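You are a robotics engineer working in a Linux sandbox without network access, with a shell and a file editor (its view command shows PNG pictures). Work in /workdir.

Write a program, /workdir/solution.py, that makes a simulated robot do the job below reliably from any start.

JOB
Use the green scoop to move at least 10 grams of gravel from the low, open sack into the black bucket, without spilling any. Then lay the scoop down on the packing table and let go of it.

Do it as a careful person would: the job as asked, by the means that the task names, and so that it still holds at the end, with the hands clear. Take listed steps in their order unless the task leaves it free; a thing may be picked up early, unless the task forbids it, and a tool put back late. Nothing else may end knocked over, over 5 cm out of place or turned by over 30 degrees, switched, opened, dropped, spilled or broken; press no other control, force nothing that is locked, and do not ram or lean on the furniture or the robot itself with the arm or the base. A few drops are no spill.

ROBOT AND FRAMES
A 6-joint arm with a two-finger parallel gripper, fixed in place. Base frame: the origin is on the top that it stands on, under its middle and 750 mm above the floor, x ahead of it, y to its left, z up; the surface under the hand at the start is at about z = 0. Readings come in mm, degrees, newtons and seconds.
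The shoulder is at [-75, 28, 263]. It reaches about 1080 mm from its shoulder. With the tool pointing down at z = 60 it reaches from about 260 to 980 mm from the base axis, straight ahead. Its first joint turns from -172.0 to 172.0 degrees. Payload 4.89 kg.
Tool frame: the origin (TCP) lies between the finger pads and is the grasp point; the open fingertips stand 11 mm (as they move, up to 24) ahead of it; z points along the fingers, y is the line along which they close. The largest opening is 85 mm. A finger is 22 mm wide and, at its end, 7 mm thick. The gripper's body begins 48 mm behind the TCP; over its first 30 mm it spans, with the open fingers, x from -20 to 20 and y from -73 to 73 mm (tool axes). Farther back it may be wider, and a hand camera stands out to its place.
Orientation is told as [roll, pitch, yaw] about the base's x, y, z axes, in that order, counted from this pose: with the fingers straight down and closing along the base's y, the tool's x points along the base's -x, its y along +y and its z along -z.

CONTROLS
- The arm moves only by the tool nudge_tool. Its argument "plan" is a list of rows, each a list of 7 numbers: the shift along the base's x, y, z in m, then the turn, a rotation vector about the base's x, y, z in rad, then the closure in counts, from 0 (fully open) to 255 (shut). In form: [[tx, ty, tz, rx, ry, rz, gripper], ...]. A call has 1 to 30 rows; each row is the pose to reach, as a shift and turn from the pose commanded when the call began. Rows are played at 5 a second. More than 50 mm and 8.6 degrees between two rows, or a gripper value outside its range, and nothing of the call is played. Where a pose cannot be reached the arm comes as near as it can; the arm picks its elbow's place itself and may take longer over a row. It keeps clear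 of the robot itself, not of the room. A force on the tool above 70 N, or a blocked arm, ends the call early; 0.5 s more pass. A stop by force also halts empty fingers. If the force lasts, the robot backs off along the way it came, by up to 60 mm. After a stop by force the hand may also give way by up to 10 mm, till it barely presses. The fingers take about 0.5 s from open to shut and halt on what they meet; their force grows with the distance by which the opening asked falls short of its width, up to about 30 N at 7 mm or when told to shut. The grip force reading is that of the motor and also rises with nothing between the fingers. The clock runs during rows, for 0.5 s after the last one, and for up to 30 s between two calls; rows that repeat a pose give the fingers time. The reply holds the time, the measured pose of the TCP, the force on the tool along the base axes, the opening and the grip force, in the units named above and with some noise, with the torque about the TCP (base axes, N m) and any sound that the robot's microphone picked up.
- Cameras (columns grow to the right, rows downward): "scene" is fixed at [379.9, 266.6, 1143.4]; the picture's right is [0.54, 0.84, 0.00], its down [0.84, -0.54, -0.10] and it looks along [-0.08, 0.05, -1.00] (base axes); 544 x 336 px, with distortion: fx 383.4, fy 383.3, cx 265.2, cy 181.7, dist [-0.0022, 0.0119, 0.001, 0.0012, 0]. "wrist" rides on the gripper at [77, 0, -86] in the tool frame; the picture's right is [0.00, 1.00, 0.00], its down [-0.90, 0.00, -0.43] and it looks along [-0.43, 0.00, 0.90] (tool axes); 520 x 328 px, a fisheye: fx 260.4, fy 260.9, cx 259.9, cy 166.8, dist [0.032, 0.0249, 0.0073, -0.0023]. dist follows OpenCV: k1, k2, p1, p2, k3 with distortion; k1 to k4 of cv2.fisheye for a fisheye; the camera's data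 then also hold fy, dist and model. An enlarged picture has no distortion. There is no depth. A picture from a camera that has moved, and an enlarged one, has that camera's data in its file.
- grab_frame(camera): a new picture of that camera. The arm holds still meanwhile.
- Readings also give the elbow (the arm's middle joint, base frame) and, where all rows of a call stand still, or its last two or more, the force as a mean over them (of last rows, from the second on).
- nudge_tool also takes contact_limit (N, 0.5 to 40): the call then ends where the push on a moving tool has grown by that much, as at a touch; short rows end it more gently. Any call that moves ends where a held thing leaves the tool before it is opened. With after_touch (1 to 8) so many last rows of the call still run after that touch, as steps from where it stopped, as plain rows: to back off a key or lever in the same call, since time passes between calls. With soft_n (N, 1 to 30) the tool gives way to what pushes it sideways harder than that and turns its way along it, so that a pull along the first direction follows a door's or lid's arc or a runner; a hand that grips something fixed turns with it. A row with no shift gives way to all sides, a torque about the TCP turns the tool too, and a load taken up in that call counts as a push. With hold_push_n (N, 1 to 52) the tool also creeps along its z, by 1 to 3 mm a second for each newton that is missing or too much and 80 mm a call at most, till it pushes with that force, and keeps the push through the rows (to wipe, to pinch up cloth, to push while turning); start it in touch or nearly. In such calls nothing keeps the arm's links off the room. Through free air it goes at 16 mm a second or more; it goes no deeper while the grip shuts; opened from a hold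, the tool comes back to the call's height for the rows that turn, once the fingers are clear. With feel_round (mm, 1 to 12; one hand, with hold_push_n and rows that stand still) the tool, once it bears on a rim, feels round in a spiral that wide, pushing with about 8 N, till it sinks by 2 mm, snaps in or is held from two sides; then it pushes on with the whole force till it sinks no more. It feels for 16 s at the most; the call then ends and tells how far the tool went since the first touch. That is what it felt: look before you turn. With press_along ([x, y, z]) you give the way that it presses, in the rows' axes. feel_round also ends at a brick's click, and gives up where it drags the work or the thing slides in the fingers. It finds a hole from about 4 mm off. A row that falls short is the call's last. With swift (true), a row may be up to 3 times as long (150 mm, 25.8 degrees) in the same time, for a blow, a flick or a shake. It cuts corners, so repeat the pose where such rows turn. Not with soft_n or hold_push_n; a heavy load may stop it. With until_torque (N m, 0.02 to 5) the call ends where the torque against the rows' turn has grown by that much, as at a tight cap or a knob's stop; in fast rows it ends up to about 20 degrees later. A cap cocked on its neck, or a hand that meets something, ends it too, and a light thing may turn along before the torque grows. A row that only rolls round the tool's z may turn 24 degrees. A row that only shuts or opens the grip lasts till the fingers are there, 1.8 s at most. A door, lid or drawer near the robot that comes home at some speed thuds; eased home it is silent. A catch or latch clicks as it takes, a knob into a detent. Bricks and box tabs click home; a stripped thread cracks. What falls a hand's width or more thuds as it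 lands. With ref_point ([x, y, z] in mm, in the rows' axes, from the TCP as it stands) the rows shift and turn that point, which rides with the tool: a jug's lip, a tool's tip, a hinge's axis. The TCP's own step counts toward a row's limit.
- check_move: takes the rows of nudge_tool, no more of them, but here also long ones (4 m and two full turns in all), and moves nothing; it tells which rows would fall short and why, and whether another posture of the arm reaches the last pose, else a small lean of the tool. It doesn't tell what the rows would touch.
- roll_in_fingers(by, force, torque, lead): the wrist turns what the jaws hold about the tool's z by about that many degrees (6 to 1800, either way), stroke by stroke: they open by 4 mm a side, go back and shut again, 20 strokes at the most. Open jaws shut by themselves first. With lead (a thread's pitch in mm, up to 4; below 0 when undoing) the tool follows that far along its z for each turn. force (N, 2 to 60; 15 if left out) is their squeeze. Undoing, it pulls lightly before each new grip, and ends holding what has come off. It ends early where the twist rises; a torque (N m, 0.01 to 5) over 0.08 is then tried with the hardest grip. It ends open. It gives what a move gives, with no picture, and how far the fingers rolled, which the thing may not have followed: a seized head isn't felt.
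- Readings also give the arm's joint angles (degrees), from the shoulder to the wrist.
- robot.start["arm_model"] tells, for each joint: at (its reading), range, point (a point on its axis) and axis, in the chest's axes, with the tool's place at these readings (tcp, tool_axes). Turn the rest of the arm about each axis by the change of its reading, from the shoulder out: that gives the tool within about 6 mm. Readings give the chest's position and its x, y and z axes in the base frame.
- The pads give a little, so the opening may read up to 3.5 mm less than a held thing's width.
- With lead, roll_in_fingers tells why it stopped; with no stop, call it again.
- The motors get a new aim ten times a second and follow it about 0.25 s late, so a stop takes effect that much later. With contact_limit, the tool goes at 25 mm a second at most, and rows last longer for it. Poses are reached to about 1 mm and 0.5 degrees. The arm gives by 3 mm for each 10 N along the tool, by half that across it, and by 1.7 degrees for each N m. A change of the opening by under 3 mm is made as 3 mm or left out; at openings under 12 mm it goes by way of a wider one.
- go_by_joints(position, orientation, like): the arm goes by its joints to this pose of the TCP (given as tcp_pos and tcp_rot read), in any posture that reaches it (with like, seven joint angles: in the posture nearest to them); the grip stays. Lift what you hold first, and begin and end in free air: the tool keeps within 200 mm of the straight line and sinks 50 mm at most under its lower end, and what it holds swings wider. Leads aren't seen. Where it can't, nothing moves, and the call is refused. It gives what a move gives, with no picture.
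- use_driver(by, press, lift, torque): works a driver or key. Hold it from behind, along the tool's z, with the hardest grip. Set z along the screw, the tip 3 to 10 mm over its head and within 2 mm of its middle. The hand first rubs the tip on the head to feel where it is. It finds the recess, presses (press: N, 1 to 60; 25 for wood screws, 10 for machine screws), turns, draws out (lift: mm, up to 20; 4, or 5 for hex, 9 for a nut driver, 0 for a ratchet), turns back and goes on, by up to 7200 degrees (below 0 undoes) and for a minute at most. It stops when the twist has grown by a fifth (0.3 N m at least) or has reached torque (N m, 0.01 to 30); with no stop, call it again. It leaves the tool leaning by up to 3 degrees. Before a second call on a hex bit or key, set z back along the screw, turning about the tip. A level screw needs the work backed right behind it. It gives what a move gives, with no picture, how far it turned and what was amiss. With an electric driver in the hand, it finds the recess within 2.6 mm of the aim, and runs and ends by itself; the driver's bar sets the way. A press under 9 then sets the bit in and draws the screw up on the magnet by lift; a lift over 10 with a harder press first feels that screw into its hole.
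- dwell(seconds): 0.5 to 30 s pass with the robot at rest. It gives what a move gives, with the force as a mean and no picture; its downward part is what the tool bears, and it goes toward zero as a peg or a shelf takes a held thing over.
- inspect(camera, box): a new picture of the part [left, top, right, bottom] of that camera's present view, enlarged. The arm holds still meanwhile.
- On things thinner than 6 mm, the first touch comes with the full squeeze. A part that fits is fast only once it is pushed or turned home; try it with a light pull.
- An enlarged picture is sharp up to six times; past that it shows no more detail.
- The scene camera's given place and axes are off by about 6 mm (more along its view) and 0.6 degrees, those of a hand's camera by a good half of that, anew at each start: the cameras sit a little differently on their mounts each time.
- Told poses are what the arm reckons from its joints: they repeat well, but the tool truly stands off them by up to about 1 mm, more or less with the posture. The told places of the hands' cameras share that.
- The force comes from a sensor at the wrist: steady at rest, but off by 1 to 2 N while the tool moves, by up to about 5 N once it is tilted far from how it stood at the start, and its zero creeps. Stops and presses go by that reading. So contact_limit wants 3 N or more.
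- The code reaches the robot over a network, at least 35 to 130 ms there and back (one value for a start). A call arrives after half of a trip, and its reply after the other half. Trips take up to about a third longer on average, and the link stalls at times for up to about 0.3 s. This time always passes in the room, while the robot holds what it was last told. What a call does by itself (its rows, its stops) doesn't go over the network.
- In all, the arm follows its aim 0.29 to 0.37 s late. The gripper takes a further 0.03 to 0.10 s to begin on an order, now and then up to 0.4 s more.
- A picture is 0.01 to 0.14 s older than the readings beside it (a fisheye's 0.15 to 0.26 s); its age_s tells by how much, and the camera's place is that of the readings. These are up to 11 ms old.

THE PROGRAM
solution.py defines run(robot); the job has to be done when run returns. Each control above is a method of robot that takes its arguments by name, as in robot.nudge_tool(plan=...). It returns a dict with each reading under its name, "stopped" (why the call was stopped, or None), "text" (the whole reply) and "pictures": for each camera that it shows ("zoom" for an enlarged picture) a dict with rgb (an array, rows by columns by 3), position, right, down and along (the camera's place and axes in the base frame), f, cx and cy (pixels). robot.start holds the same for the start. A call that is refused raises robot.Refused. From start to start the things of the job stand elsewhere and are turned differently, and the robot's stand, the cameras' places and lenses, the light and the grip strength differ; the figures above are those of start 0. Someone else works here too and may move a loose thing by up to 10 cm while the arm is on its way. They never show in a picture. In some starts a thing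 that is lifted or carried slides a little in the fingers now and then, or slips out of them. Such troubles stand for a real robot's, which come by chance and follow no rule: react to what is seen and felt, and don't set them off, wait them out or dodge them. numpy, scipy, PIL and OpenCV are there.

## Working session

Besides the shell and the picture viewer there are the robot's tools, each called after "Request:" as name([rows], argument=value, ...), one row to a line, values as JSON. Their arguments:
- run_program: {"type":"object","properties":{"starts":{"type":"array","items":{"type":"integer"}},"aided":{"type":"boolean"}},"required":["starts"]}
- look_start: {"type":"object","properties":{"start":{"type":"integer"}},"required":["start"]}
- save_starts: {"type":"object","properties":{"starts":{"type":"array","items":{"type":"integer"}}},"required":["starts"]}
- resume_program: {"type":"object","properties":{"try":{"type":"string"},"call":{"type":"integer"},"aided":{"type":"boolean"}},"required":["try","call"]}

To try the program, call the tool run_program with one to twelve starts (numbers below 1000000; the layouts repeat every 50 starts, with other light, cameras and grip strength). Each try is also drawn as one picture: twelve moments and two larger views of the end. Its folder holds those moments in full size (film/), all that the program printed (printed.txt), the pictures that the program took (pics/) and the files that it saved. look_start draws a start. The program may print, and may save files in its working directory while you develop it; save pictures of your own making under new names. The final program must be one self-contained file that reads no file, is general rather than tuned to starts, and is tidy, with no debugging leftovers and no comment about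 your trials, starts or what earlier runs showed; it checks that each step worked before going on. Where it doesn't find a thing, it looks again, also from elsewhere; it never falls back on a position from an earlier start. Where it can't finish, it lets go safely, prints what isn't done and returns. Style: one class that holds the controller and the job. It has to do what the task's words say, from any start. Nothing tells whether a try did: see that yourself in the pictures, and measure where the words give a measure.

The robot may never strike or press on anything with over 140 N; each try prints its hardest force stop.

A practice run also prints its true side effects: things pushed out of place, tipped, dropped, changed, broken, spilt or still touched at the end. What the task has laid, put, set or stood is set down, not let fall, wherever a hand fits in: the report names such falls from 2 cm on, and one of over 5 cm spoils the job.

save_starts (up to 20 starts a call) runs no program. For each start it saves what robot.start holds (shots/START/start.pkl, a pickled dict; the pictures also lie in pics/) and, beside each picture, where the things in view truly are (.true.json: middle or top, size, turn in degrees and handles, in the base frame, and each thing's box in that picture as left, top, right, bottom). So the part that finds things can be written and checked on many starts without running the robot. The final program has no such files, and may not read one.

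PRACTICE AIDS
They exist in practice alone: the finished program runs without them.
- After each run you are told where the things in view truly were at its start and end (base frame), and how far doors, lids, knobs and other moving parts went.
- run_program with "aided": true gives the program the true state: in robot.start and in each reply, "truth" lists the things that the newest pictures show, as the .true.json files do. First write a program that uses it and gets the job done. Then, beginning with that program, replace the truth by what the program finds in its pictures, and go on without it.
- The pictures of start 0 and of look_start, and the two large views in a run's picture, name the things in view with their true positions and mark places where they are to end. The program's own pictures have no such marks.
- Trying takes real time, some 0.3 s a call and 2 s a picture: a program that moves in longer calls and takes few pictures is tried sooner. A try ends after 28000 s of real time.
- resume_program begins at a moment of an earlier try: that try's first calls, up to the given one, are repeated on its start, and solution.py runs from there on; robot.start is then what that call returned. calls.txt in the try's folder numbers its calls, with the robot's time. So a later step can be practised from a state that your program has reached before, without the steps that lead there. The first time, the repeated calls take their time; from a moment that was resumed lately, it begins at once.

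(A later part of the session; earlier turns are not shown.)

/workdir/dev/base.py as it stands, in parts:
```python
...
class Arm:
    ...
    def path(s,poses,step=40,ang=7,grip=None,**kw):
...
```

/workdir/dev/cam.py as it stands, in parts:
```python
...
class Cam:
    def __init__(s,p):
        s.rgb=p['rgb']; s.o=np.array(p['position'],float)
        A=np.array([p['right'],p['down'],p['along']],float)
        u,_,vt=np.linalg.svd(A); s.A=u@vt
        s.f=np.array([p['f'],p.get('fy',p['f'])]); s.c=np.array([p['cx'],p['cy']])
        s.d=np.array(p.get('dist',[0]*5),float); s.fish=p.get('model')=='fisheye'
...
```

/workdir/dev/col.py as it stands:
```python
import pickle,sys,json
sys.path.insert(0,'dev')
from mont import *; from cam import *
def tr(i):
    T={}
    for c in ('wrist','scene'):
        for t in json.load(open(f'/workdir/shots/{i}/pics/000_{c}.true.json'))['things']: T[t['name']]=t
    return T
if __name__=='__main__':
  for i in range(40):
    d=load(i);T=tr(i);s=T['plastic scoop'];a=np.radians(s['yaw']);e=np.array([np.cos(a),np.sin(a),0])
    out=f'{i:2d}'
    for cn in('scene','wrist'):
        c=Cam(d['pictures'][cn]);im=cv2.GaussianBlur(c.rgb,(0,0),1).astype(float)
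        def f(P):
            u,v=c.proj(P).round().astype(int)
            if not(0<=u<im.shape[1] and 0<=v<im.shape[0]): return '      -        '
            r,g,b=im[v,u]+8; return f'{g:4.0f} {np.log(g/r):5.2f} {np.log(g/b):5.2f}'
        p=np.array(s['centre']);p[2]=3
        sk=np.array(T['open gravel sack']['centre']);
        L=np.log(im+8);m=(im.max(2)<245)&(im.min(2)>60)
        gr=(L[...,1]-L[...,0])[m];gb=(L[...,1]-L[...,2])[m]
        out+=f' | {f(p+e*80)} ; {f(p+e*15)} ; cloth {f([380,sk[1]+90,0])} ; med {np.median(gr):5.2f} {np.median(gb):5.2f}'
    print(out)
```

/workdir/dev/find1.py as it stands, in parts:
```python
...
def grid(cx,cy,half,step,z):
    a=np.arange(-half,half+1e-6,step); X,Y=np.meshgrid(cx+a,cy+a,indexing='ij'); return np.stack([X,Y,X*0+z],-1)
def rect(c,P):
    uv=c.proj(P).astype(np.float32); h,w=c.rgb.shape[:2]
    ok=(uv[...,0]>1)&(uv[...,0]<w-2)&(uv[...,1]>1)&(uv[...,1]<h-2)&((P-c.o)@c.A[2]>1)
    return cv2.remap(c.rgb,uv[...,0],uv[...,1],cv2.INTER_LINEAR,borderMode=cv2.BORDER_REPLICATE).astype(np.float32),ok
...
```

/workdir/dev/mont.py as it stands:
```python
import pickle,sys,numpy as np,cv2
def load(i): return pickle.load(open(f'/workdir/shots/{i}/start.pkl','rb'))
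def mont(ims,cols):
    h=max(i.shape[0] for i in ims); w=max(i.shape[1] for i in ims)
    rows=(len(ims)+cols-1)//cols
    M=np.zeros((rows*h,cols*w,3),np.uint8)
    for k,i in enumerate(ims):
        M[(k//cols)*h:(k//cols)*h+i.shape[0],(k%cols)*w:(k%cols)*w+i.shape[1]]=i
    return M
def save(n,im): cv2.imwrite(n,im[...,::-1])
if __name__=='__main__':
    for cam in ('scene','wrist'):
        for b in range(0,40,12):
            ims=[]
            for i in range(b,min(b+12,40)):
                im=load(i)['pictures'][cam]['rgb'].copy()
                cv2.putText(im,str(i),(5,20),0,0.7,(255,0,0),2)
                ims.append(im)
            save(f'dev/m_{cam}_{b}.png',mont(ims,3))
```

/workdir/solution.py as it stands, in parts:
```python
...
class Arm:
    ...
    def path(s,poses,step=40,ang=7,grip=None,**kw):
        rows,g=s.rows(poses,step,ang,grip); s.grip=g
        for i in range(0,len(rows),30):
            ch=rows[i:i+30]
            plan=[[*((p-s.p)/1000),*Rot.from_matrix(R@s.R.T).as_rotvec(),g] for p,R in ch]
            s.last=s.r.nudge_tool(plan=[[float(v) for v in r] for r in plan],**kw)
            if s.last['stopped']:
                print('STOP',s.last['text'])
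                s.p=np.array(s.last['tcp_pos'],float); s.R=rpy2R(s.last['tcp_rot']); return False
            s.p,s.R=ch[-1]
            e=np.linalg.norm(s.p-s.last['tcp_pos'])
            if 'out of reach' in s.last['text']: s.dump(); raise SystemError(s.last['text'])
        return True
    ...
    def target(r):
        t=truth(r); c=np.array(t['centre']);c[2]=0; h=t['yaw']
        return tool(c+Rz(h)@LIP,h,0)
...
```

View /workdir/dev/b.png

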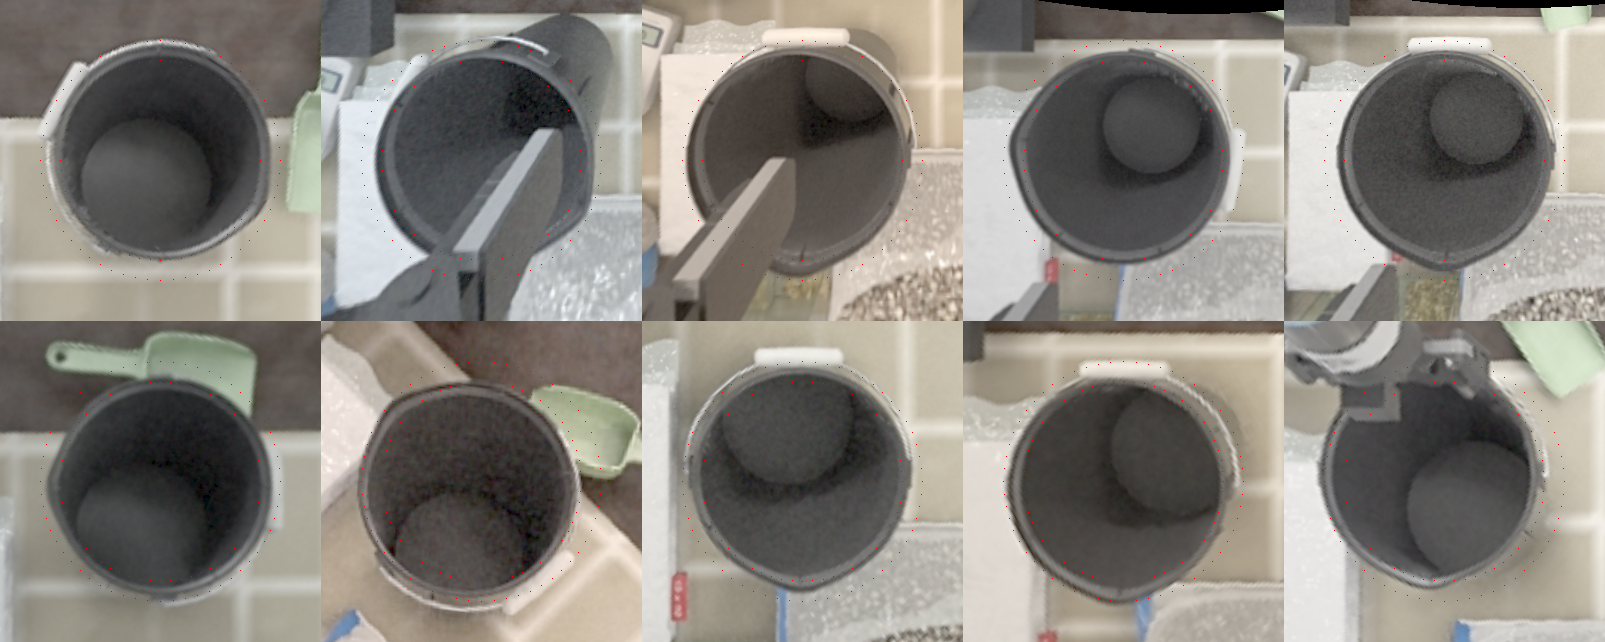

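```bash
cd /workdir && cat > dev/find3.py <<'E'
import sys,time; sys.path.insert(0,'dev')
from find1 import *
def gravel_map(im,ok,step):
    g=im.mean(2); B=lambda a,s: cv2.GaussianBlur(a,(0,0),s/step)
    white=np.percentile(g[ok],85)
    d=B(g,1.5)-B(g,6); gx,gy=np.gradient(d)
    a,b,c=B(gx*gx,12),B(gy*gy,12),B(gx*gy,12)
    iso=1-np.sqrt((a-b)**2+4*c*c)/(a+b+1e-6)
    con=B(np.minimum(np.abs(d)/(B(g,15)+25),0.2),8)
    sat=B(im.max(2)-im.min(2),8)/(B(g,8)+25)
    return con*np.clip(iso/0.6,0,1)*np.clip((0.4-sat)/0.15,0,1)*ok*np.clip((B(g,12)/white-0.2)/0.2,0,1)
def bucket_map(im,ok,step,white):
    g=np.log(cv2.GaussianBlur(im.mean(2),(0,0),2/step)+6)
    gx,gy=np.gradient(g,step); n=np.hypot(gx,gy)+0.02
    ok=cv2.erode(ok.astype(np.uint8),np.ones((5,5),np.uint8)).astype(np.float32)
    a=np.arange(-120,121,step,dtype=np.float32); X,Y=np.meshgrid(a,a,indexing='ij'); r=np.hypot(X,Y)+1e-3
    ring=np.exp(-((r-107)/5)**2); ring/=ring.sum(); disc=(r<92).astype(np.float32); disc/=disc.sum()
    F=lambda i,k: cv2.filter2D(i.astype(np.float32),-1,k,borderType=cv2.BORDER_CONSTANT)
    edge=F(gx/n*ok,ring*X/r)+F(gy/n*ok,ring*Y/r)
    dark=np.clip((0.30-im.mean(2)/white)/0.12,0,1)
    return edge,F(dark*ok,disc),F(ok,disc)
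if __name__=='__main__':
  for i in range(40):
    d=load(i);T=tr(i);c=Cam(d['pictures']['scene'])
    P=grid(200,100,900,3,120); im,ok=rect(c,P); m=gravel_map(im,ok,3)
    S=cv2.blur(m,(57,57)); k=np.unravel_index(S.argmax(),S.shape)
    s=T['open gravel sack'];a=np.radians(s['yaw']+90);t=np.array(s['centre'][:2])+26*np.array([np.cos(a),np.sin(a)])
    S2=S.copy();S2[np.linalg.norm(P[...,:2]-t,axis=2)<220]=0
    out=f'{i} {(P[k][:2]-t).round()} {S.max():.3f} {S2.max():.3f}'
    for cn in('scene','wrist'):
        c=Cam(d['pictures'][cn]);P=grid(200,100,900,3,208); im,ok=rect(c,P)
        e,dk,v=bucket_map(im,ok,3,np.percentile(c.rgb.mean(2),90)); S=e*dk/np.maximum(v,.3)
        k=np.unravel_index(S.argmax(),S.shape); t=np.array(T['bucket']['centre'][:2])
        S2=S.copy();S2[np.linalg.norm(P[...,:2]-P[k][:2],axis=2)<40]=0
        out+=f' | {str((P[k][:2]-t).round()):14s} {S.max():.2f} e{e[k]:.2f} d{dk[k]:.2f} v{v[k]:.2f} 2nd {S2.max():.2f}'
    print(out)
E
python3 dev/find3.py
```

```text
0 [-14.  11.] 0.130 0.045 | [-3.  2.]      0.64 e0.64 d1.00 v1.00 2nd 0.23 | [6. 2.]        0.42 e0.56 d0.75 v1.00 2nd 0.19
1 [ 10. -16.] 0.116 0.038 | [26. -9.]      0.60 e0.63 d0.96 v1.00 2nd 0.28 | [ 5. -9.]      0.29 e0.29 d0.67 v0.68 2nd 0.23
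2 [-2. 22.] 0.123 0.038 | [ 5. 10.]      0.65 e0.65 d1.00 v1.00 2nd 0.29 | [-127.  325.]  0.17 e0.23 d0.76 v1.00 2nd 0.16
3 [-14.  26.] 0.128 0.038 | [-1. 21.]      0.64 e0.64 d1.00 v1.00 2nd 0.33 | [ 5. -9.]      0.49 e0.57 d0.86 v1.00 2nd 0.20
4 [-11.  11.] 0.120 0.046 | [-4. -8.]      0.26 e0.37 d0.71 v1.00 2nd 0.17 | [-1. -2.]      0.69 e0.69 d1.00 v1.00 2nd 0.17
5 [-8.  6.] 0.116 0.043 | [-7. -3.]      0.70 e0.70 d1.00 v1.00 2nd 0.28 | [ 5. -3.]      0.31 e0.32 d0.58 v0.60 2nd 0.20
6 [-14.   8.] 0.124 0.110 | [-16.   2.]    0.65 e0.65 d1.00 v1.00 2nd 0.29 | [-4. -4.]      0.45 e0.48 d0.93 v1.00 2nd 0.18
7 [ -8. -12.] 0.115 0.113 | [15. 10.]      0.66 e0.66 d1.00 v1.00 2nd 0.24 | [-48. 403.]    0.20 e0.23 d0.76 v0.85 2nd 0.17
8 [-20. -60.] 0.102 0.080 | [  2. -12.]    0.60 e0.60 d0.99 v1.00 2nd 0.31 | [-1.  0.]      0.68 e0.68 d1.00 v1.00 2nd 0.18
9 [  1. -12.] 0.131 0.070 | [ -7. -12.]    0.65 e0.65 d1.00 v1.00 2nd 0.32 | [-1. -6.]      0.50 e0.59 d0.85 v1.00 2nd 0.20
10 [ 4. 51.] 0.126 0.037 | [8. 6.]        0.67 e0.67 d1.00 v1.00 2nd 0.26 | [5. 6.]        0.19 e0.21 d0.26 v0.27 2nd 0.14
11 [-8.  7.] 0.123 0.053 | [ -7. -10.]    0.70 e0.70 d1.00 v1.00 2nd 0.26 | [5. 2.]        0.28 e0.28 d0.41 v0.41 2nd 0.16
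12 [ 4. -9.] 0.116 0.059 | [-1. -6.]      0.72 e0.72 d1.00 v1.00 2nd 0.31 | [-25.  36.]    0.18 e0.26 d0.67 v1.00 2nd 0.17
13 [-8. -2.] 0.129 0.044 | [2. 2.]        0.61 e0.61 d1.00 v1.00 2nd 0.29 | [572. 185.]    0.23 e0.24 d0.73 v0.74 2nd 0.20
14 [10. -6.] 0.113 0.038 | [14.  6.]      0.45 e0.52 d0.88 v1.00 2nd 0.31 | [-1. -3.]      0.47 e0.48 d0.98 v1.00 2nd 0.25
15 [-8. -6.] 0.127 0.047 | [-268.  -51.]  0.25 e0.27 d0.91 v1.00 2nd 0.21 | [2. 3.]        0.51 e0.51 d0.98 v0.98 2nd 0.20
16 [-17.   6.] 0.114 0.045 | [-16.   0.]    0.68 e0.68 d1.00 v1.00 2nd 0.26 | [-1.  0.]      0.27 e0.28 d0.40 v0.42 2nd 0.17
17 [-17.  17.] 0.132 0.045 | [-4.  9.]      0.56 e0.56 d1.00 v1.00 2nd 0.28 | [ 2. -6.]      0.59 e0.61 d0.98 v1.00 2nd 0.26
18 [-2. -7.] 0.125 0.050 | [ -4. -12.]    0.59 e0.63 d0.93 v1.00 2nd 0.28 | [-1.  3.]      0.63 e0.64 d0.98 v1.00 2nd 0.17
19 [ -5. -24.] 0.126 0.084 | [-10.  -9.]    0.65 e0.65 d1.00 v1.00 2nd 0.32 | [ 5. -3.]      0.23 e0.40 d0.58 v1.00 2nd 0.14
20 [ 7. 10.] 0.129 0.053 | [ 8. -4.]      0.69 e0.69 d1.00 v1.00 2nd 0.26 | [ 575. -409.]  0.18 e0.19 d0.92 v1.00 2nd 0.17
21 [-8.  8.] 0.120 0.041 | [-7. -3.]      0.68 e0.68 d1.00 v1.00 2nd 0.24 | [ 635. -546.]  0.22 e0.23 d0.96 v1.00 2nd 0.18
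22 [ 13. -12.] 0.121 0.044 | [  5. -12.]    0.66 e0.66 d1.00 v1.00 2nd 0.27 | [ 5. -9.]      0.43 e0.43 d0.89 v0.90 2nd 0.25
23 [-17.   7.] 0.118 0.056 | [-7. -9.]      0.68 e0.68 d1.00 v1.00 2nd 0.28 | [ 653. -408.]  0.15 e0.16 d0.70 v0.74 2nd 0.14
24 [4. 2.] 0.115 0.044 | [ 5. -4.]      0.66 e0.68 d0.98 v1.00 2nd 0.28 | [2. 5.]        0.34 e0.34 d0.62 v0.62 2nd 0.20
25 [-5. 10.] 0.118 0.056 | [-7. -8.]      0.65 e0.66 d0.99 v1.00 2nd 0.27 | [ 8. -5.]      0.55 e0.56 d0.99 v1.00 2nd 0.24
26 [ 7. 13.] 0.114 0.037 | [10.  5.]      0.63 e0.63 d1.00 v1.00 2nd 0.30 | [ 1. -1.]      0.27 e0.30 d0.84 v0.96 2nd 0.20
27 [-14.  19.] 0.124 0.047 | [-2.  5.]      0.64 e0.64 d0.99 v1.00 2nd 0.29 | [-11.   8.]    0.31 e0.32 d0.46 v0.47 2nd 0.16
28 [4. 9.] 0.114 0.039 | [ 10. -10.]    0.66 e0.66 d1.00 v1.00 2nd 0.28 | [ 619. -391.]  0.17 e0.18 d0.95 v0.97 2nd 0.17
29 [ 4. 21.] 0.121 0.035 | [14. -7.]      0.67 e0.67 d1.00 v1.00 2nd 0.25 | [ 608. -310.]  0.14 e0.17 d0.78 v0.94 2nd 0.13
30 [-2. 32.] 0.123 0.060 | [  8. -10.]    0.66 e0.66 d1.00 v1.00 2nd 0.27 | [5. 2.]        0.39 e0.39 d0.79 v0.80 2nd 0.22
31 [ 7. 13.] 0.138 0.042 | [11. -5.]      0.36 e0.44 d0.82 v1.00 2nd 0.18 | [ 8. -2.]      0.66 e0.67 d0.98 v1.00 2nd 0.18
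32 [-2.  7.] 0.120 0.086 | [ 2. -1.]      0.67 e0.67 d1.00 v1.00 2nd 0.28 | [2. 2.]        0.34 e0.37 d0.91 v1.00 2nd 0.27
33 [-17.  51.] 0.099 0.036 | [-1. -3.]      0.65 e0.65 d1.00 v1.00 2nd 0.29 | [2. 0.]        0.32 e0.32 d0.58 v0.59 2nd 0.21
34 [ 7. 38.] 0.114 0.037 | [-4. -7.]      0.35 e0.43 d0.80 v1.00 2nd 0.26 | [ 2. -1.]      0.27 e0.27 d0.35 v0.36 2nd 0.13
35 [-2. 10.] 0.116 0.049 | [ 8. -2.]      0.69 e0.69 d1.00 v1.00 2nd 0.27 | [11. -2.]      0.34 e0.34 d0.45 v0.45 2nd 0.18
36 [ 1. 10.] 0.122 0.049 | [-1.  4.]      0.68 e0.68 d1.00 v1.00 2nd 0.28 | [ 554. -296.]  0.20 e0.23 d0.81 v0.93 2nd 0.16
37 [-993. -263.] 0.114 0.114 | [  5. -18.]    0.57 e0.57 d1.00 v1.00 2nd 0.27 | [ 2. -6.]      0.64 e0.68 d0.95 v1.00 2nd 0.24
38 [ 7. 63.] 0.114 0.037 | [2. 0.]        0.68 e0.68 d1.00 v1.00 2nd 0.27 | [-1. -6.]      0.42 e0.43 d0.82 v0.82 2nd 0.17
39 [ -8. -20.] 0.129 0.043 | [-13. -17.]    0.54 e0.55 d0.98 v1.00 2nd 0.32 | [-4. -2.]      0.68 e0.68 d1.00 v1.00 2nd 0.16
```

```bash
cd /workdir && python3 - <<'E'
import sys; sys.path.insert(0,'dev')
from find3 import *
from scipy.stats import skew
for i in (0,6,7,8,19,26,32,37,22):
    d=load(i);T=tr(i);c=Cam(d['pictures']['scene'])
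    P=grid(200,100,900,3,120); im,ok=rect(c,P); m=gravel_map(im,ok,3); g=im.mean(2); white=np.percentile(c.rgb.mean(2),90)
    S=cv2.blur(m,(57,57))
    for _ in range(2):
        k=np.unravel_index(S.argmax(),S.shape); D=np.linalg.norm(P-P[k],axis=2); v=g[(D<65)&ok]/white
        print(i,P[k],S[k].round(3),np.percentile(v,[10,25,50,75,90]).round(2),skew(v).round(2),im[(D<65)&ok].mean(0).round(),end=' || '); S[D<220]=0
    print()
E
```

```text
0 [578. 475. 120.] 0.13 [0.27 0.37 0.48 0.63 0.79] 0.65 [106. 100.  91.] || 0 [620. 259. 120.] 0.044 [0.28 0.33 0.38 0.44 0.58] 1.25 [87. 82. 65.] || 
6 [578. 421. 120.] 0.124 [0.27 0.35 0.46 0.6  0.75] 0.64 [99. 95. 88.] || 6 [  56. -488.  120.] 0.11 [0.19 0.25 0.34 0.46 0.61] 1.15 [72. 72. 73.] || 
7 [584. 451. 120.] 0.115 [0.3  0.38 0.47 0.61 0.75] 0.78 [86. 81. 74.] || 7 [  68. -434.  120.] 0.113 [0.21 0.28 0.39 0.51 0.66] 1.16 [66. 66. 67.] || 
8 [572. 403. 120.] 0.102 [0.29 0.37 0.47 0.59 0.73] 0.68 [108. 102.  92.] || 8 [  89. -368.  120.] 0.08 [0.21 0.26 0.36 0.49 0.62] 1.38 [81. 81. 81.] || 
19 [587. 439. 120.] 0.126 [0.28 0.36 0.48 0.61 0.73] 0.55 [117. 107.  94.] || 19 [  71. -383.  120.] 0.084 [0.19 0.23 0.3  0.41 0.53] 1.43 [75. 72. 70.] || 
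26 [599. 526. 120.] 0.114 [0.3  0.38 0.46 0.6  0.73] 0.75 [76. 74. 68.] || 26 [641. 310. 120.] 0.037 [0.27 0.31 0.37 0.42 0.55] 1.15 [63. 60. 47.] || 
32 [590. 421. 120.] 0.12 [0.28 0.36 0.46 0.58 0.72] 0.72 [90. 90. 85.] || 32 [  74. -404.  120.] 0.086 [0.16 0.21 0.3  0.42 0.54] 1.48 [58. 62. 64.] || 
37 [-247. -353.  120.] 0.114 [0.21 0.28 0.4  0.55 0.73] 1.05 [90. 81. 77.] || 37 [ 671. -125.  120.] 0.096 [0.25 0.33 0.47 0.66 0.79] 0.3 [109.  93.  81.] || 
22 [605. 451. 120.] 0.121 [0.27 0.35 0.46 0.59 0.74] 0.59 [88. 78. 68.] || 22 [473. 103. 120.] 0.044 [0.18 0.26 0.88 0.96 0.97] -0.23 [106. 100.  97.] || 
```

```bash
cd /workdir && cat > dev/core.py <<'E'
"""Scoop gravel from the open sack into the black bucket, then lay the scoop down.

Lengths are in mm and angles in degrees. A pose is the row
[x, y, z, heading, pitch, roll]: the place of the TCP and the attitude of the scoop
(or of the empty hand, whose camera side faces the heading). Pitch is nose-down.
"""
import cv2
import numpy as np
from scipy.optimize import least_squares
from scipy.spatial.transform import Rotation

# The scoop's frame: origin on the table under its middle, x towards the lip, z up.
# Bowl sections: x, half width and height of the rim, half width and height of the floor.
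BOWL = np.array([[-11, 28, 42, 20, 21], [-6, 33, 42, 25, 7], [5, 38, 42, 30, 1],
                 [25, 42, 41, 31, 0], [55, 42, 40, 31, 0], [80, 42, 37, 31, 0],
                 [100, 41, 30, 31, 0], [114, 40, 22, 30, 0], [127, 36, 7, 30, 3]], float)
NECK = [(-10, 20), (-28, 13)]
HANDLE = [(-20, 13), (-111, 16), (-119, 14), (-125, 8), (-127, 0)]
HANDLE_HEIGHTS = (35, 42)
GRIP_POINT = np.array([-46.0, 0.0, 34.0])
LIP = np.array([126.0, 0.0, 2.0])
HANDLE_OPENINGS = (24.0, 42.0)

BUCKET_HEIGHT, BUCKET_RADIUS = 210.0, 107.0
GRAVEL_LEVEL_GUESS = 120.0

OPEN, HALF_OPEN, SHUT = 0, 70, 255
LOOK_HEIGHT = 380.0
CARRY_HEIGHT = 310.0

# Speeds: mm and degrees per row.
FAST, STEADY, GENTLE, CREEP = (44, 7.5), (30, 6), (18, 4), (5, 2.5)

HAND_DOWN = np.diag([1.0, -1.0, -1.0])
UP = np.array([0.0, 0.0, 1.0])
# Spheres (tool frame x, y, z, radius) that cover the gripper, its camera and the last link.
HAND_SPHERES = np.array([[0, 37, 4, 14], [0, -37, 4, 14], [0, 42, -28, 19], [0, -42, -28, 19],
                         [0, 50, -62, 21], [0, -50, -62, 21], [0, 0, -80, 40], [0, 0, -120, 42],
                         [0, 0, -160, 42], [0, 0, -200, 44], [0, 0, -242, 50], [0, 0, -270, 45],
                         [77, 0, -88, 28], [48, 0, -100, 20]], float)


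# ---------------------------------------------------------------------------- geometry

def attitude(angles):
    """Rotation matrices for [heading, pitch, roll]."""
    return Rotation.from_euler("ZYX", angles, degrees=True).as_matrix()


def direction(heading):
    return np.array([np.cos(np.radians(heading)), np.sin(np.radians(heading)), 0.0])


def bearing(vector):
    return np.degrees(np.arctan2(vector[..., 1], vector[..., 0]))


def wrapped(angle):
    return (angle + 180.0) % 360.0 - 180.0


def raised(pose, height):
    """The same pose at another height."""
    return np.r_[pose[:2], height, pose[3:]]


def tool_pose(reading):
    turn = Rotation.from_euler("xyz", reading["tcp_rot"], degrees=True).as_matrix()
    return np.array(reading["tcp_pos"], float), turn @ np.diag([-1.0, 1.0, -1.0])


def level_grid(centre, half, step, height):
    """A square grid of points in a level plane; rows run along x, columns along y."""
    span = np.arange(-half, half + step / 2, step)
    x, y = np.meshgrid(centre[0] + span, centre[1] + span, indexing="ij")
    return np.stack([x, y, np.full_like(x, height)], -1)


def scoop_parts():
    """The scoop as convex point sets: two walls, floor with back, neck and handle."""
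    side = np.array([[[x, rim_y, rim_z], [x, floor_y, floor_z],
                      [x, 0.75 * rim_y + 0.25 * floor_y, 0.3 * rim_z + 0.7 * floor_z]]
                     for x, rim_y, rim_z, floor_y, floor_z in BOWL])
    mirror = np.array([1.0, -1.0, 1.0])
    wall = side.reshape(-1, 3)
    halves = [np.vstack([side[:, 1], side[:4].reshape(-1, 3)])]
    halves += [np.array([[x, y, z] for x, y in outline for z in HANDLE_HEIGHTS], float)
               for outline in (NECK, HANDLE)]
    return [wall, wall * mirror] + [np.vstack([half, half * mirror]) for half in halves]


SCOOP_PARTS = scoop_parts()
SCOOP_POINTS = np.vstack(SCOOP_PARTS)


# ---------------------------------------------------------------------------- cameras

def camera_axes(picture):
    u, _, vt = np.linalg.svd(np.array([picture["right"], picture["down"], picture["along"]], float))
    return u @ vt


def lens(picture):
    focal = np.array([picture["f"], picture.get("fy", picture["f"])], float)
    middle = np.array([picture["cx"], picture["cy"]], float)
    return focal, middle, np.array(picture.get("dist", np.zeros(5)), float)


def fisheye_gain(angle, k):
    return np.polyval([k[3], k[2], k[1], k[0], 1.0], angle * angle)


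def project(picture, points):
    """Pixels of base-frame points; those far outside the view get a negative pixel."""
    focal, middle, k = lens(picture)
    x, y, z = np.moveaxis((points - picture["position"]) @ camera_axes(picture).T, -1, 0)
    off_axis = np.maximum(np.hypot(x, y), 1e-9)
    angle = np.arctan2(off_axis, z)
    if picture.get("model") == "fisheye":
        scale = angle * fisheye_gain(angle, k) / off_axis
        flat, limit = np.stack([x * scale, y * scale], -1), 1.4
    else:
        x, y = x / np.maximum(z, 1.0), y / np.maximum(z, 1.0)
        r2 = x * x + y * y
        gain = np.polyval([k[4], k[1], k[0], 1.0], r2)
        flat, limit = np.stack([x * gain + 2 * k[2] * x * y + k[3] * (r2 + 2 * x * x),
                                y * gain + 2 * k[3] * x * y + k[2] * (r2 + 2 * y * y)], -1), 1.1
    return np.where((angle < limit)[..., None], flat * focal + middle, -10.0)


def sight_lines(picture, pixels):
    """Unit directions, in the camera's own axes, of an array of pixels."""
    focal, middle, k = lens(picture)
    flat = (np.asarray(pixels, float) - middle) / focal
    if picture.get("model") == "fisheye":
        radius = np.maximum(np.linalg.norm(flat, axis=1), 1e-9)
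        angle = radius
        for _ in range(10):
            angle = radius / fisheye_gain(angle, k)
        return np.c_[flat * (np.sin(angle) / radius)[:, None], np.cos(angle)]
    lines = np.c_[cv2.undistortPoints(flat[:, None], np.eye(3), k)[:, 0], np.ones(len(flat))]
    return lines / np.linalg.norm(lines, axis=1, keepdims=True)


def rectify(picture, grid, image=None):
    """The picture as it lies on a grid of points, and which of the points are in view."""
    image = picture["rgb"] if image is None else image
    pixels = project(picture, grid).astype(np.float32)
    seen = ((pixels > 1) & (pixels < np.array(image.shape[1::-1]) - 2)).all(-1)
    flat = cv2.remap(image.astype(np.float32), pixels[..., 0], pixels[..., 1], cv2.INTER_LINEAR,
                     borderMode=cv2.BORDER_REPLICATE)
    return flat, seen


def blur(image, sigma):
    return cv2.GaussianBlur(image.astype(np.float32), (0, 0), sigma)


def white_level(picture):
    return np.percentile(picture["rgb"].mean(2), 90)


def peak(score):
    return np.unravel_index(np.argmax(score), score.shape)


# ---------------------------------------------------------------------------- finding things

def green_mask(picture):
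    """Pale green pixels, by a measure that a warm or cool colour cast leaves alone."""
    rgb = blur(picture["rgb"], 0.7)
    tint = np.log(rgb + 8) @ [-1, 2, -1]
    mask = (tint > 0.22) & (tint < 0.75) & (rgb @ [-1, 2, -1] > 13)
    return cv2.morphologyEx(mask.astype(np.uint8), cv2.MORPH_CLOSE, np.ones((3, 3), np.uint8))


def green_blobs(picture):
    contours, _ = cv2.findContours(green_mask(picture), cv2.RETR_EXTERNAL, cv2.CHAIN_APPROX_NONE)
    return sorted((c for c in contours if cv2.contourArea(c) > 120), key=cv2.contourArea, reverse=True)


def edge_lines(picture, contour):
    """Sight lines along a blob's edge, leaving out where the picture's border cuts it."""
    edge = contour[:, 0].astype(float)
    inside = ((edge > 1) & (edge < np.array(picture["rgb"].shape[1::-1]) - 2)).all(1)
    tangent = np.roll(edge, -3, 0) - np.roll(edge, 3, 0)
    tangent /= np.linalg.norm(tangent, axis=1, keepdims=True) + 1e-9
    edge = (edge + 0.5 * np.c_[-tangent[:, 1], tangent[:, 0]])[inside]
    return sight_lines(picture, edge[::max(1, len(edge) // 220)])


def outline_gaps(lines, turn, shift):
    """Signed angles (rad) from sight lines to the outline of a scoop posed in camera axes."""
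    flat = lines[:, :2] / lines[:, 2:]
    gaps = []
    for part in SCOOP_PARTS:
        points = part @ turn.T + shift
        points = points[:, :2] / np.maximum(points[:, 2:], 5.0)
        hull = points[cv2.convexHull(points.astype(np.float32), returnPoints=False)[:, 0]]
        sides = np.roll(hull, -1, 0) - hull
        normals = np.c_[sides[:, 1], -sides[:, 0]] / (np.linalg.norm(sides, axis=1, keepdims=True) + 1e-12)
        gaps.append((flat @ normals.T - (hull * normals).sum(1)).max(1))
    return np.min(gaps, 0) * lines[:, 2] ** 1.5


def fit_outline(residuals, guess):
    """A robust fit that narrows from coarse to fine; residuals are in pixels."""
    for scale in (12.0, 3.0, 1.0):
        guess = least_squares(residuals, guess, loss="cauchy", f_scale=scale, max_nfev=20).x
    return guess


def scoop_silhouette(picture, turn, origin):
    mask = np.zeros(picture["rgb"].shape[:2], np.uint8)
    for part in SCOOP_PARTS:
        pixels = project(picture, part @ turn.T + origin)
        cv2.fillConvexPoly(mask, cv2.convexHull(np.round(pixels).astype(np.int32)), 1)
    return mask


def find_lying_scoop(picture):
    """The best match of a scoop that lies flat on the table: ([x, y, heading], overlap)."""
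    axes, eye = camera_axes(picture), picture["position"]
    best = (None, 0.0)
    for contour in green_blobs(picture)[:4]:
        rays = sight_lines(picture, contour[:, 0]) @ axes
        if rays[:, 2].max() > -0.2:
            continue
        foot = (eye + rays * ((25.0 - eye[2]) / rays[:, 2:]))[:, :2].astype(np.float32)
        moments = cv2.moments(foot)
        if not 4000 < moments["m00"] < 30000:
            continue
        middle = np.array([moments["m10"], moments["m01"]]) / moments["m00"]
        long_way = np.degrees(0.5 * np.arctan2(2 * moments["mu11"], moments["mu20"] - moments["mu02"]))
        lines = edge_lines(picture, contour)
        blob = cv2.drawContours(np.zeros(picture["rgb"].shape[:2], np.uint8), [contour], 0, 1, -1)

        def residuals(place):
            origin = np.array([place[0], place[1], 0.0])
            return picture["f"] * outline_gaps(lines, axes @ attitude([place[2], 0, 0]), axes @ (origin - eye))

        for heading in (long_way, long_way + 180):
            place = fit_outline(residuals, np.r_[middle - 25 * direction(heading)[:2], heading])
            model = scoop_silhouette(picture, attitude([place[2], 0, 0]), np.r_[place[:2], 0])
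            overlap = (model & blob).sum() / (model | blob).sum()
            if overlap > best[1]:
                best = (place, overlap)
    return best


def bucket_scores(picture, grid, step):
    """For each grid point, how well a dark disc with the bucket's rim fits around it."""
    image, seen = rectify(picture, grid)
    grey = image.mean(2)
    seen = cv2.erode(seen.astype(np.uint8), np.ones((5, 5), np.uint8))
    slope_x, slope_y = np.gradient(np.log(blur(grey, 2 / step) + 6), step)
    weight = seen / (np.hypot(slope_x, slope_y) + 0.02)
    x, y, _ = np.moveaxis(level_grid((0, 0), 120, step, 0.0), -1, 0)
    radius = np.hypot(x, y) + 1e-3
    ring = np.exp(-((radius - BUCKET_RADIUS) / 5) ** 2)
    ring /= ring.sum()
    disc = (radius < 92) / (radius < 92).sum()

    def spread(values, kernel):
        return cv2.filter2D(values.astype(np.float32), -1, kernel, borderType=cv2.BORDER_CONSTANT)

    rim = spread(slope_x * weight, ring * x / radius) + spread(slope_y * weight, ring * y / radius)
    dark = np.clip((0.30 - grey / white_level(picture)) / 0.12, 0, 1)
    return rim * spread(dark * seen, disc) / np.maximum(spread(seen, disc), 0.3)


def graininess(picture, grid, step):
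    """Strong, greyish, stone-sized texture without a direction; about 0.12 on bare gravel."""
    image, seen = rectify(picture, grid)
    grey = image.mean(2)
    detail = blur(grey, 1.5 / step) - blur(grey, 6 / step)
    slope_x, slope_y = np.gradient(detail)
    xx, yy, xy = (blur(v, 12 / step) for v in (slope_x ** 2, slope_y ** 2, slope_x * slope_y))
    roundness = 1 - np.hypot(xx - yy, 2 * xy) / (xx + yy + 1e-6)
    contrast = blur(np.minimum(np.abs(detail) / (blur(grey, 15 / step) + 25), 0.2), 8 / step)
    colour = blur(np.ptp(image, axis=2), 8 / step) / (blur(grey, 8 / step) + 25)
    return seen * contrast * np.clip(roundness / 0.6, 0, 1) * np.clip((0.4 - colour) / 0.15, 0, 1)


def gravel_candidates(picture):
    """Places that may be the sack's mouth, as (score, point)."""
    grid = level_grid((100, 0), 900, 3, GRAVEL_LEVEL_GUESS)
    score = cv2.blur(graininess(picture, grid, 3), (57, 57))
    image, seen = rectify(picture, grid)
    found = []
    while score.max() > 0.065:
        best = peak(score)
        distance = np.linalg.norm(grid - grid[best], axis=2)
        grey = image[(distance < 65) & seen].mean(1)
        skew = np.mean((grey - grey.mean()) ** 3) / grey.std() ** 3
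        # Crumpled foil is as busy as gravel, but mostly dark with a few bright glints.
        found.append((score[best] * (0.5 if skew > 0.95 else 1.0), grid[best]))
        score[distance < 220] = 0
    return found


def surface_height(pictures, centre):
    """Height of the textured surface at a point, from two views: (height, agreement)."""
    def agreement(height):
        patch = level_grid(centre, 50, 1.25, height)
        a, b = (rectify(picture, patch)[0].mean(2) for picture in pictures)
        a, b = a - blur(a, 6), b - blur(b, 6)
        return (a * b).sum() / (np.sqrt((a * a).sum() * (b * b).sum()) + 1e-6)

    heights = np.arange(20.0, 220.0, 1.5)
    scores = [agreement(height) for height in heights]
    return heights[np.argmax(scores)], max(scores)


def measure_mouth(pictures, guess, base):
    """The sack's mouth from two close views, or None if it is not there."""
    level, agreement = surface_height(pictures, guess)
    if agreement < 0.25 or not 50 < level < 200:
        return None
    step = 2.0
    grid = level_grid(guess, 300, step, level + 6)
    grain = np.max([graininess(picture, grid, step) for picture in pictures], 0)
    mask = (grain > 0.55 * np.percentile(grain[125:176, 125:176], 75)).astype(np.uint8)
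    mask = cv2.morphologyEx(mask, cv2.MORPH_OPEN, cv2.getStructuringElement(cv2.MORPH_ELLIPSE, (35, 35)))
    contours, _ = cv2.findContours(mask, cv2.RETR_EXTERNAL, cv2.CHAIN_APPROX_NONE)
    if not contours:
        return None
    edge = max(contours, key=cv2.contourArea)[:, 0]
    moments = cv2.moments(grid[edge[:, 1], edge[:, 0], :2].astype(np.float32))
    spread, ways = np.linalg.eigh(np.array([[moments["mu20"], moments["mu11"]],
                                            [moments["mu11"], moments["mu02"]]]) / moments["m00"])
    half_depth, half_length = 2 * np.sqrt(spread)
    if half_depth < 70 or half_length < 110:
        return None
    centre = np.array([moments["m10"], moments["m01"]]) / moments["m00"]
    back = ways[:, 0] * np.sign(ways[:, 0] @ (centre - base[:2]))
    return {"centre": np.r_[centre, surface_height(pictures, centre)[0]], "back": bearing(back),
            "half": np.array([half_depth, half_length])}


# ---------------------------------------------------------------------------- the job

class GravelJob:
    """The arm's controller and the steps of the job."""

    def __init__(self, robot):
        self.robot = robot
        self.reading = robot.start
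        self.position, self.rotation = tool_pose(robot.start)
        self.closure = OPEN
        self.read_arm_model()
        wrist = robot.start["pictures"]["wrist"]
        self.camera_turn = camera_axes(wrist) @ self.rotation
        self.camera_place = self.rotation.T @ (wrist["position"] - self.position)
        self.mount = HAND_DOWN      # the tool's axes in the frame that poses refer to
        self.grip_point = None      # the TCP in the scoop's frame while the scoop is held
        self.scoop = self.bucket = self.sack = None

    # ------------------------------------------------------------------ arm model

    def read_arm_model(self):
        model = self.robot.start["arm_model"]
        points = np.array(model["point"], float) + self.robot.start["chest position"]
        axes = np.array(model["axis"], float)
        self.base = points[0]
        side = axes[1]
        forward = np.cross(side, UP)
        in_plane = (points - self.base) @ np.array([forward, UP]).T
        self.upper_arm = np.linalg.norm(in_plane[3] - in_plane[1])
        self.forearm = np.linalg.norm(in_plane[4] - in_plane[3])
        self.wrist_link = abs((points[6] - points[5]) @ axes[5])
        self.side_offset = (points[6] - self.base) @ side
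        tcp = np.array(model["tcp"], float) + self.robot.start["chest position"]
        self.hand_length = (tcp - points[5]) @ axes[6]
        self.joint_range = np.delete(np.array(model["range"], float), 2, axis=0)

    def solve_arm(self, poses):
        """Joint angles (elbow up, wrist down) and spheres that cover the arm, for each pose."""
        poses = np.atleast_2d(poses)
        tool = attitude(poses[:, 3:]) @ self.mount
        along = tool[:, :, 2]
        wrist = poses[:, :3] - self.hand_length * along
        reach = np.maximum(np.linalg.norm((wrist - self.base)[:, :2], axis=1), self.side_offset)
        swing = np.radians(bearing(wrist - self.base)) - np.arcsin(self.side_offset / reach)
        forward = np.c_[np.cos(swing), np.sin(swing), np.zeros(len(swing))]
        side = np.cross(UP, forward)
        link = np.cross(along, side)
        link /= np.linalg.norm(link, axis=1, keepdims=True)
        knee = wrist - self.wrist_link * link
        out, height = ((knee - self.base) * forward).sum(1), knee[:, 2] - self.base[2]
        cosine = (out ** 2 + height ** 2 - self.upper_arm ** 2 - self.forearm ** 2) / (2 * self.upper_arm * self.forearm)
        bend = np.arccos(np.clip(cosine, -1, 1))
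        lift = np.arctan2(out, height) - np.arctan2(self.forearm * np.sin(bend), self.upper_arm + self.forearm * np.cos(bend))
        joints = np.degrees(np.c_[
            swing, lift, bend,
            lift + bend + np.pi / 2 - np.arctan2((link * forward).sum(1), link[:, 2]),
            np.arccos((along * side).sum(1)),
            np.arctan2((tool[:, :, 1] * link).sum(1), -(tool[:, :, 0] * link).sum(1))])
        elbow = self.base + self.upper_arm * (np.sin(lift)[:, None] * forward + np.cos(lift)[:, None] * UP)
        forearm_end = knee - self.side_offset * side
        links = [wrist - d * link for d in (50, 100, 135)] + [knee - d * side for d in (50, 90, 130, 165)]
        links += [forearm_end + share * (elbow - forearm_end) for share in (0.15, 0.3, 0.5)]
        centres = np.concatenate([poses[:, None, :3] + HAND_SPHERES[:, :3] @ tool.transpose(0, 2, 1),
                                  np.stack(links, 1)], 1)
        return joints, centres, np.r_[HAND_SPHERES[:, 3], np.full(len(links), 47.0)]

    def bucket_gap(self, points):
        """Distance from the bucket, taken as solid and with its bail hanging at any side."""
        radius = np.linalg.norm(points[..., :2] - self.bucket[:2], axis=-1)
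        z = points[..., 2]
        body = np.hypot(np.maximum(radius - 82 - 0.1 * z, 0), np.maximum(z - BUCKET_HEIGHT, 0))
        rim = np.hypot(np.maximum(radius - BUCKET_RADIUS - 15, 0), np.maximum(np.abs(z - 191) - 20, 0))
        return np.minimum(body, rim)

    def in_sack_frame(self, points):
        """Points relative to the middle of the gravel, x towards the wall behind the sack."""
        return (points - self.sack["centre"]) @ attitude([self.sack["back"], 0, 0])

    def sack_gap(self, points, skirt):
        """Distance from the sack, which bulges by the skirt beyond its mouth."""
        local = self.in_sack_frame(points)
        beyond = np.concatenate([np.abs(local[..., :2]) - self.sack["half"] - skirt, local[..., 2:] - 20], -1)
        return np.linalg.norm(np.maximum(beyond, 0), axis=-1)

    def clearance(self, poses):
        """The least room that the arm has in these poses; very low if a joint can't follow."""
        joints, centres, radii = self.solve_arm(poses)
        spare = np.minimum(joints - self.joint_range[:, 0], self.joint_range[:, 1] - joints).min(0)
        if (spare < [3, 3, 8, 3, 12, 2]).any() or joints[:, 4].min() < 15:
            return -1000.0
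        wall = 50 - self.in_sack_frame(centres)[..., 0]
        return (np.minimum.reduce([self.bucket_gap(centres), self.sack_gap(centres, 30), wall]) - radii).min()

    # ------------------------------------------------------------------ moving

    def unwound(self, pose):
        """The pose with its heading counted the way the wrist has to wind to get there."""
        joints = self.solve_arm(pose)[0][0]
        pose = np.array(pose, float)
        pose[3] += 360 * np.round((joints[0] + 180 - joints[5] - pose[3]) / 360)
        return pose

    def pose(self):
        angles = Rotation.from_matrix(self.rotation @ self.mount.T).as_euler("ZYX", degrees=True)
        return self.unwound(np.r_[self.position, angles])

    def rows(self, poses):
        turns = Rotation.from_matrix(attitude(poses[:, 3:]) @ self.mount @ self.rotation.T).as_rotvec()
        return np.c_[(poses[:, :3] - self.position) / 1000, turns, np.full(len(poses), self.closure)].tolist()

    def play(self, poses, **options):
        """One call of the arm. Returns why it ended early, or None."""
        self.reading = self.robot.nudge_tool(plan=self.rows(poses), **options)
        trouble = self.reading["stopped"] or ("out of reach" if "out of reach" in self.reading["text"] else None)
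        if trouble:
            self.position, self.rotation = tool_pose(self.reading)
        else:
            self.position, self.rotation = poses[-1, :3], attitude(poses[-1, 3:]) @ self.mount
        return trouble

    def follow(self, waypoints, speed, **options):
        """Go through the waypoints, easing in and out. Returns why it ended early, or None."""
        path = np.array([self.pose()] + [self.unwound(pose) for pose in waypoints])
        steps = np.diff(path, axis=0)
        cost = np.maximum(np.linalg.norm(steps[:, :3], axis=1) / speed[0],
                          (np.hypot(steps[:, 3], steps[:, 4]) + np.abs(steps[:, 5])) / speed[1])
        clock = np.r_[0, np.cumsum(cost + 1e-6)]
        calls = int(np.ceil(clock[-1] / 26))
        count = int(np.ceil(clock[-1] / calls)) + 2
        pace = np.minimum(np.minimum(np.arange(1, count + 1), np.arange(count, 0, -1)), 3)
        shares = np.r_[np.cumsum(pace) / pace.sum(), 1.0]
        for call in range(calls):
            times = (call + shares) * clock[-1] / calls
            trouble = self.play(np.array([np.interp(times, clock, column) for column in path.T]).T, **options)
            if trouble:
                return trouble
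        return None

    def move(self, waypoints, speed):
        trouble = self.follow(waypoints, speed)
        if trouble:
            raise RuntimeError(f"a move ended early ({trouble})")

    def crossing(self, start, goal):
        """A straight way between two high poses, bent round the base and the wrist's limit."""
        start, goal = self.unwound(start), self.unwound(goal)
        way = np.linspace(start, goal, 16)
        offset = way[:, :2] - self.base[:2]
        radius = np.linalg.norm(offset, axis=1)
        least = min(radius[0], radius[-1], 380.0)
        way[:, :2] = self.base[:2] + offset * np.maximum(1, least / radius)[:, None]
        joints = self.solve_arm(way)[0]
        twist = joints[:, 5] + 360 * np.round((joints[:, 0] + 180 - way[:, 3] - joints[:, 5]) / 360)
        way[1:-1, 3] += (twist - np.clip(twist, -168, 168))[1:-1]
        return way

    def travel(self, goal, height, speed):
        """Rise to a safe height, cross over and come down on the goal."""
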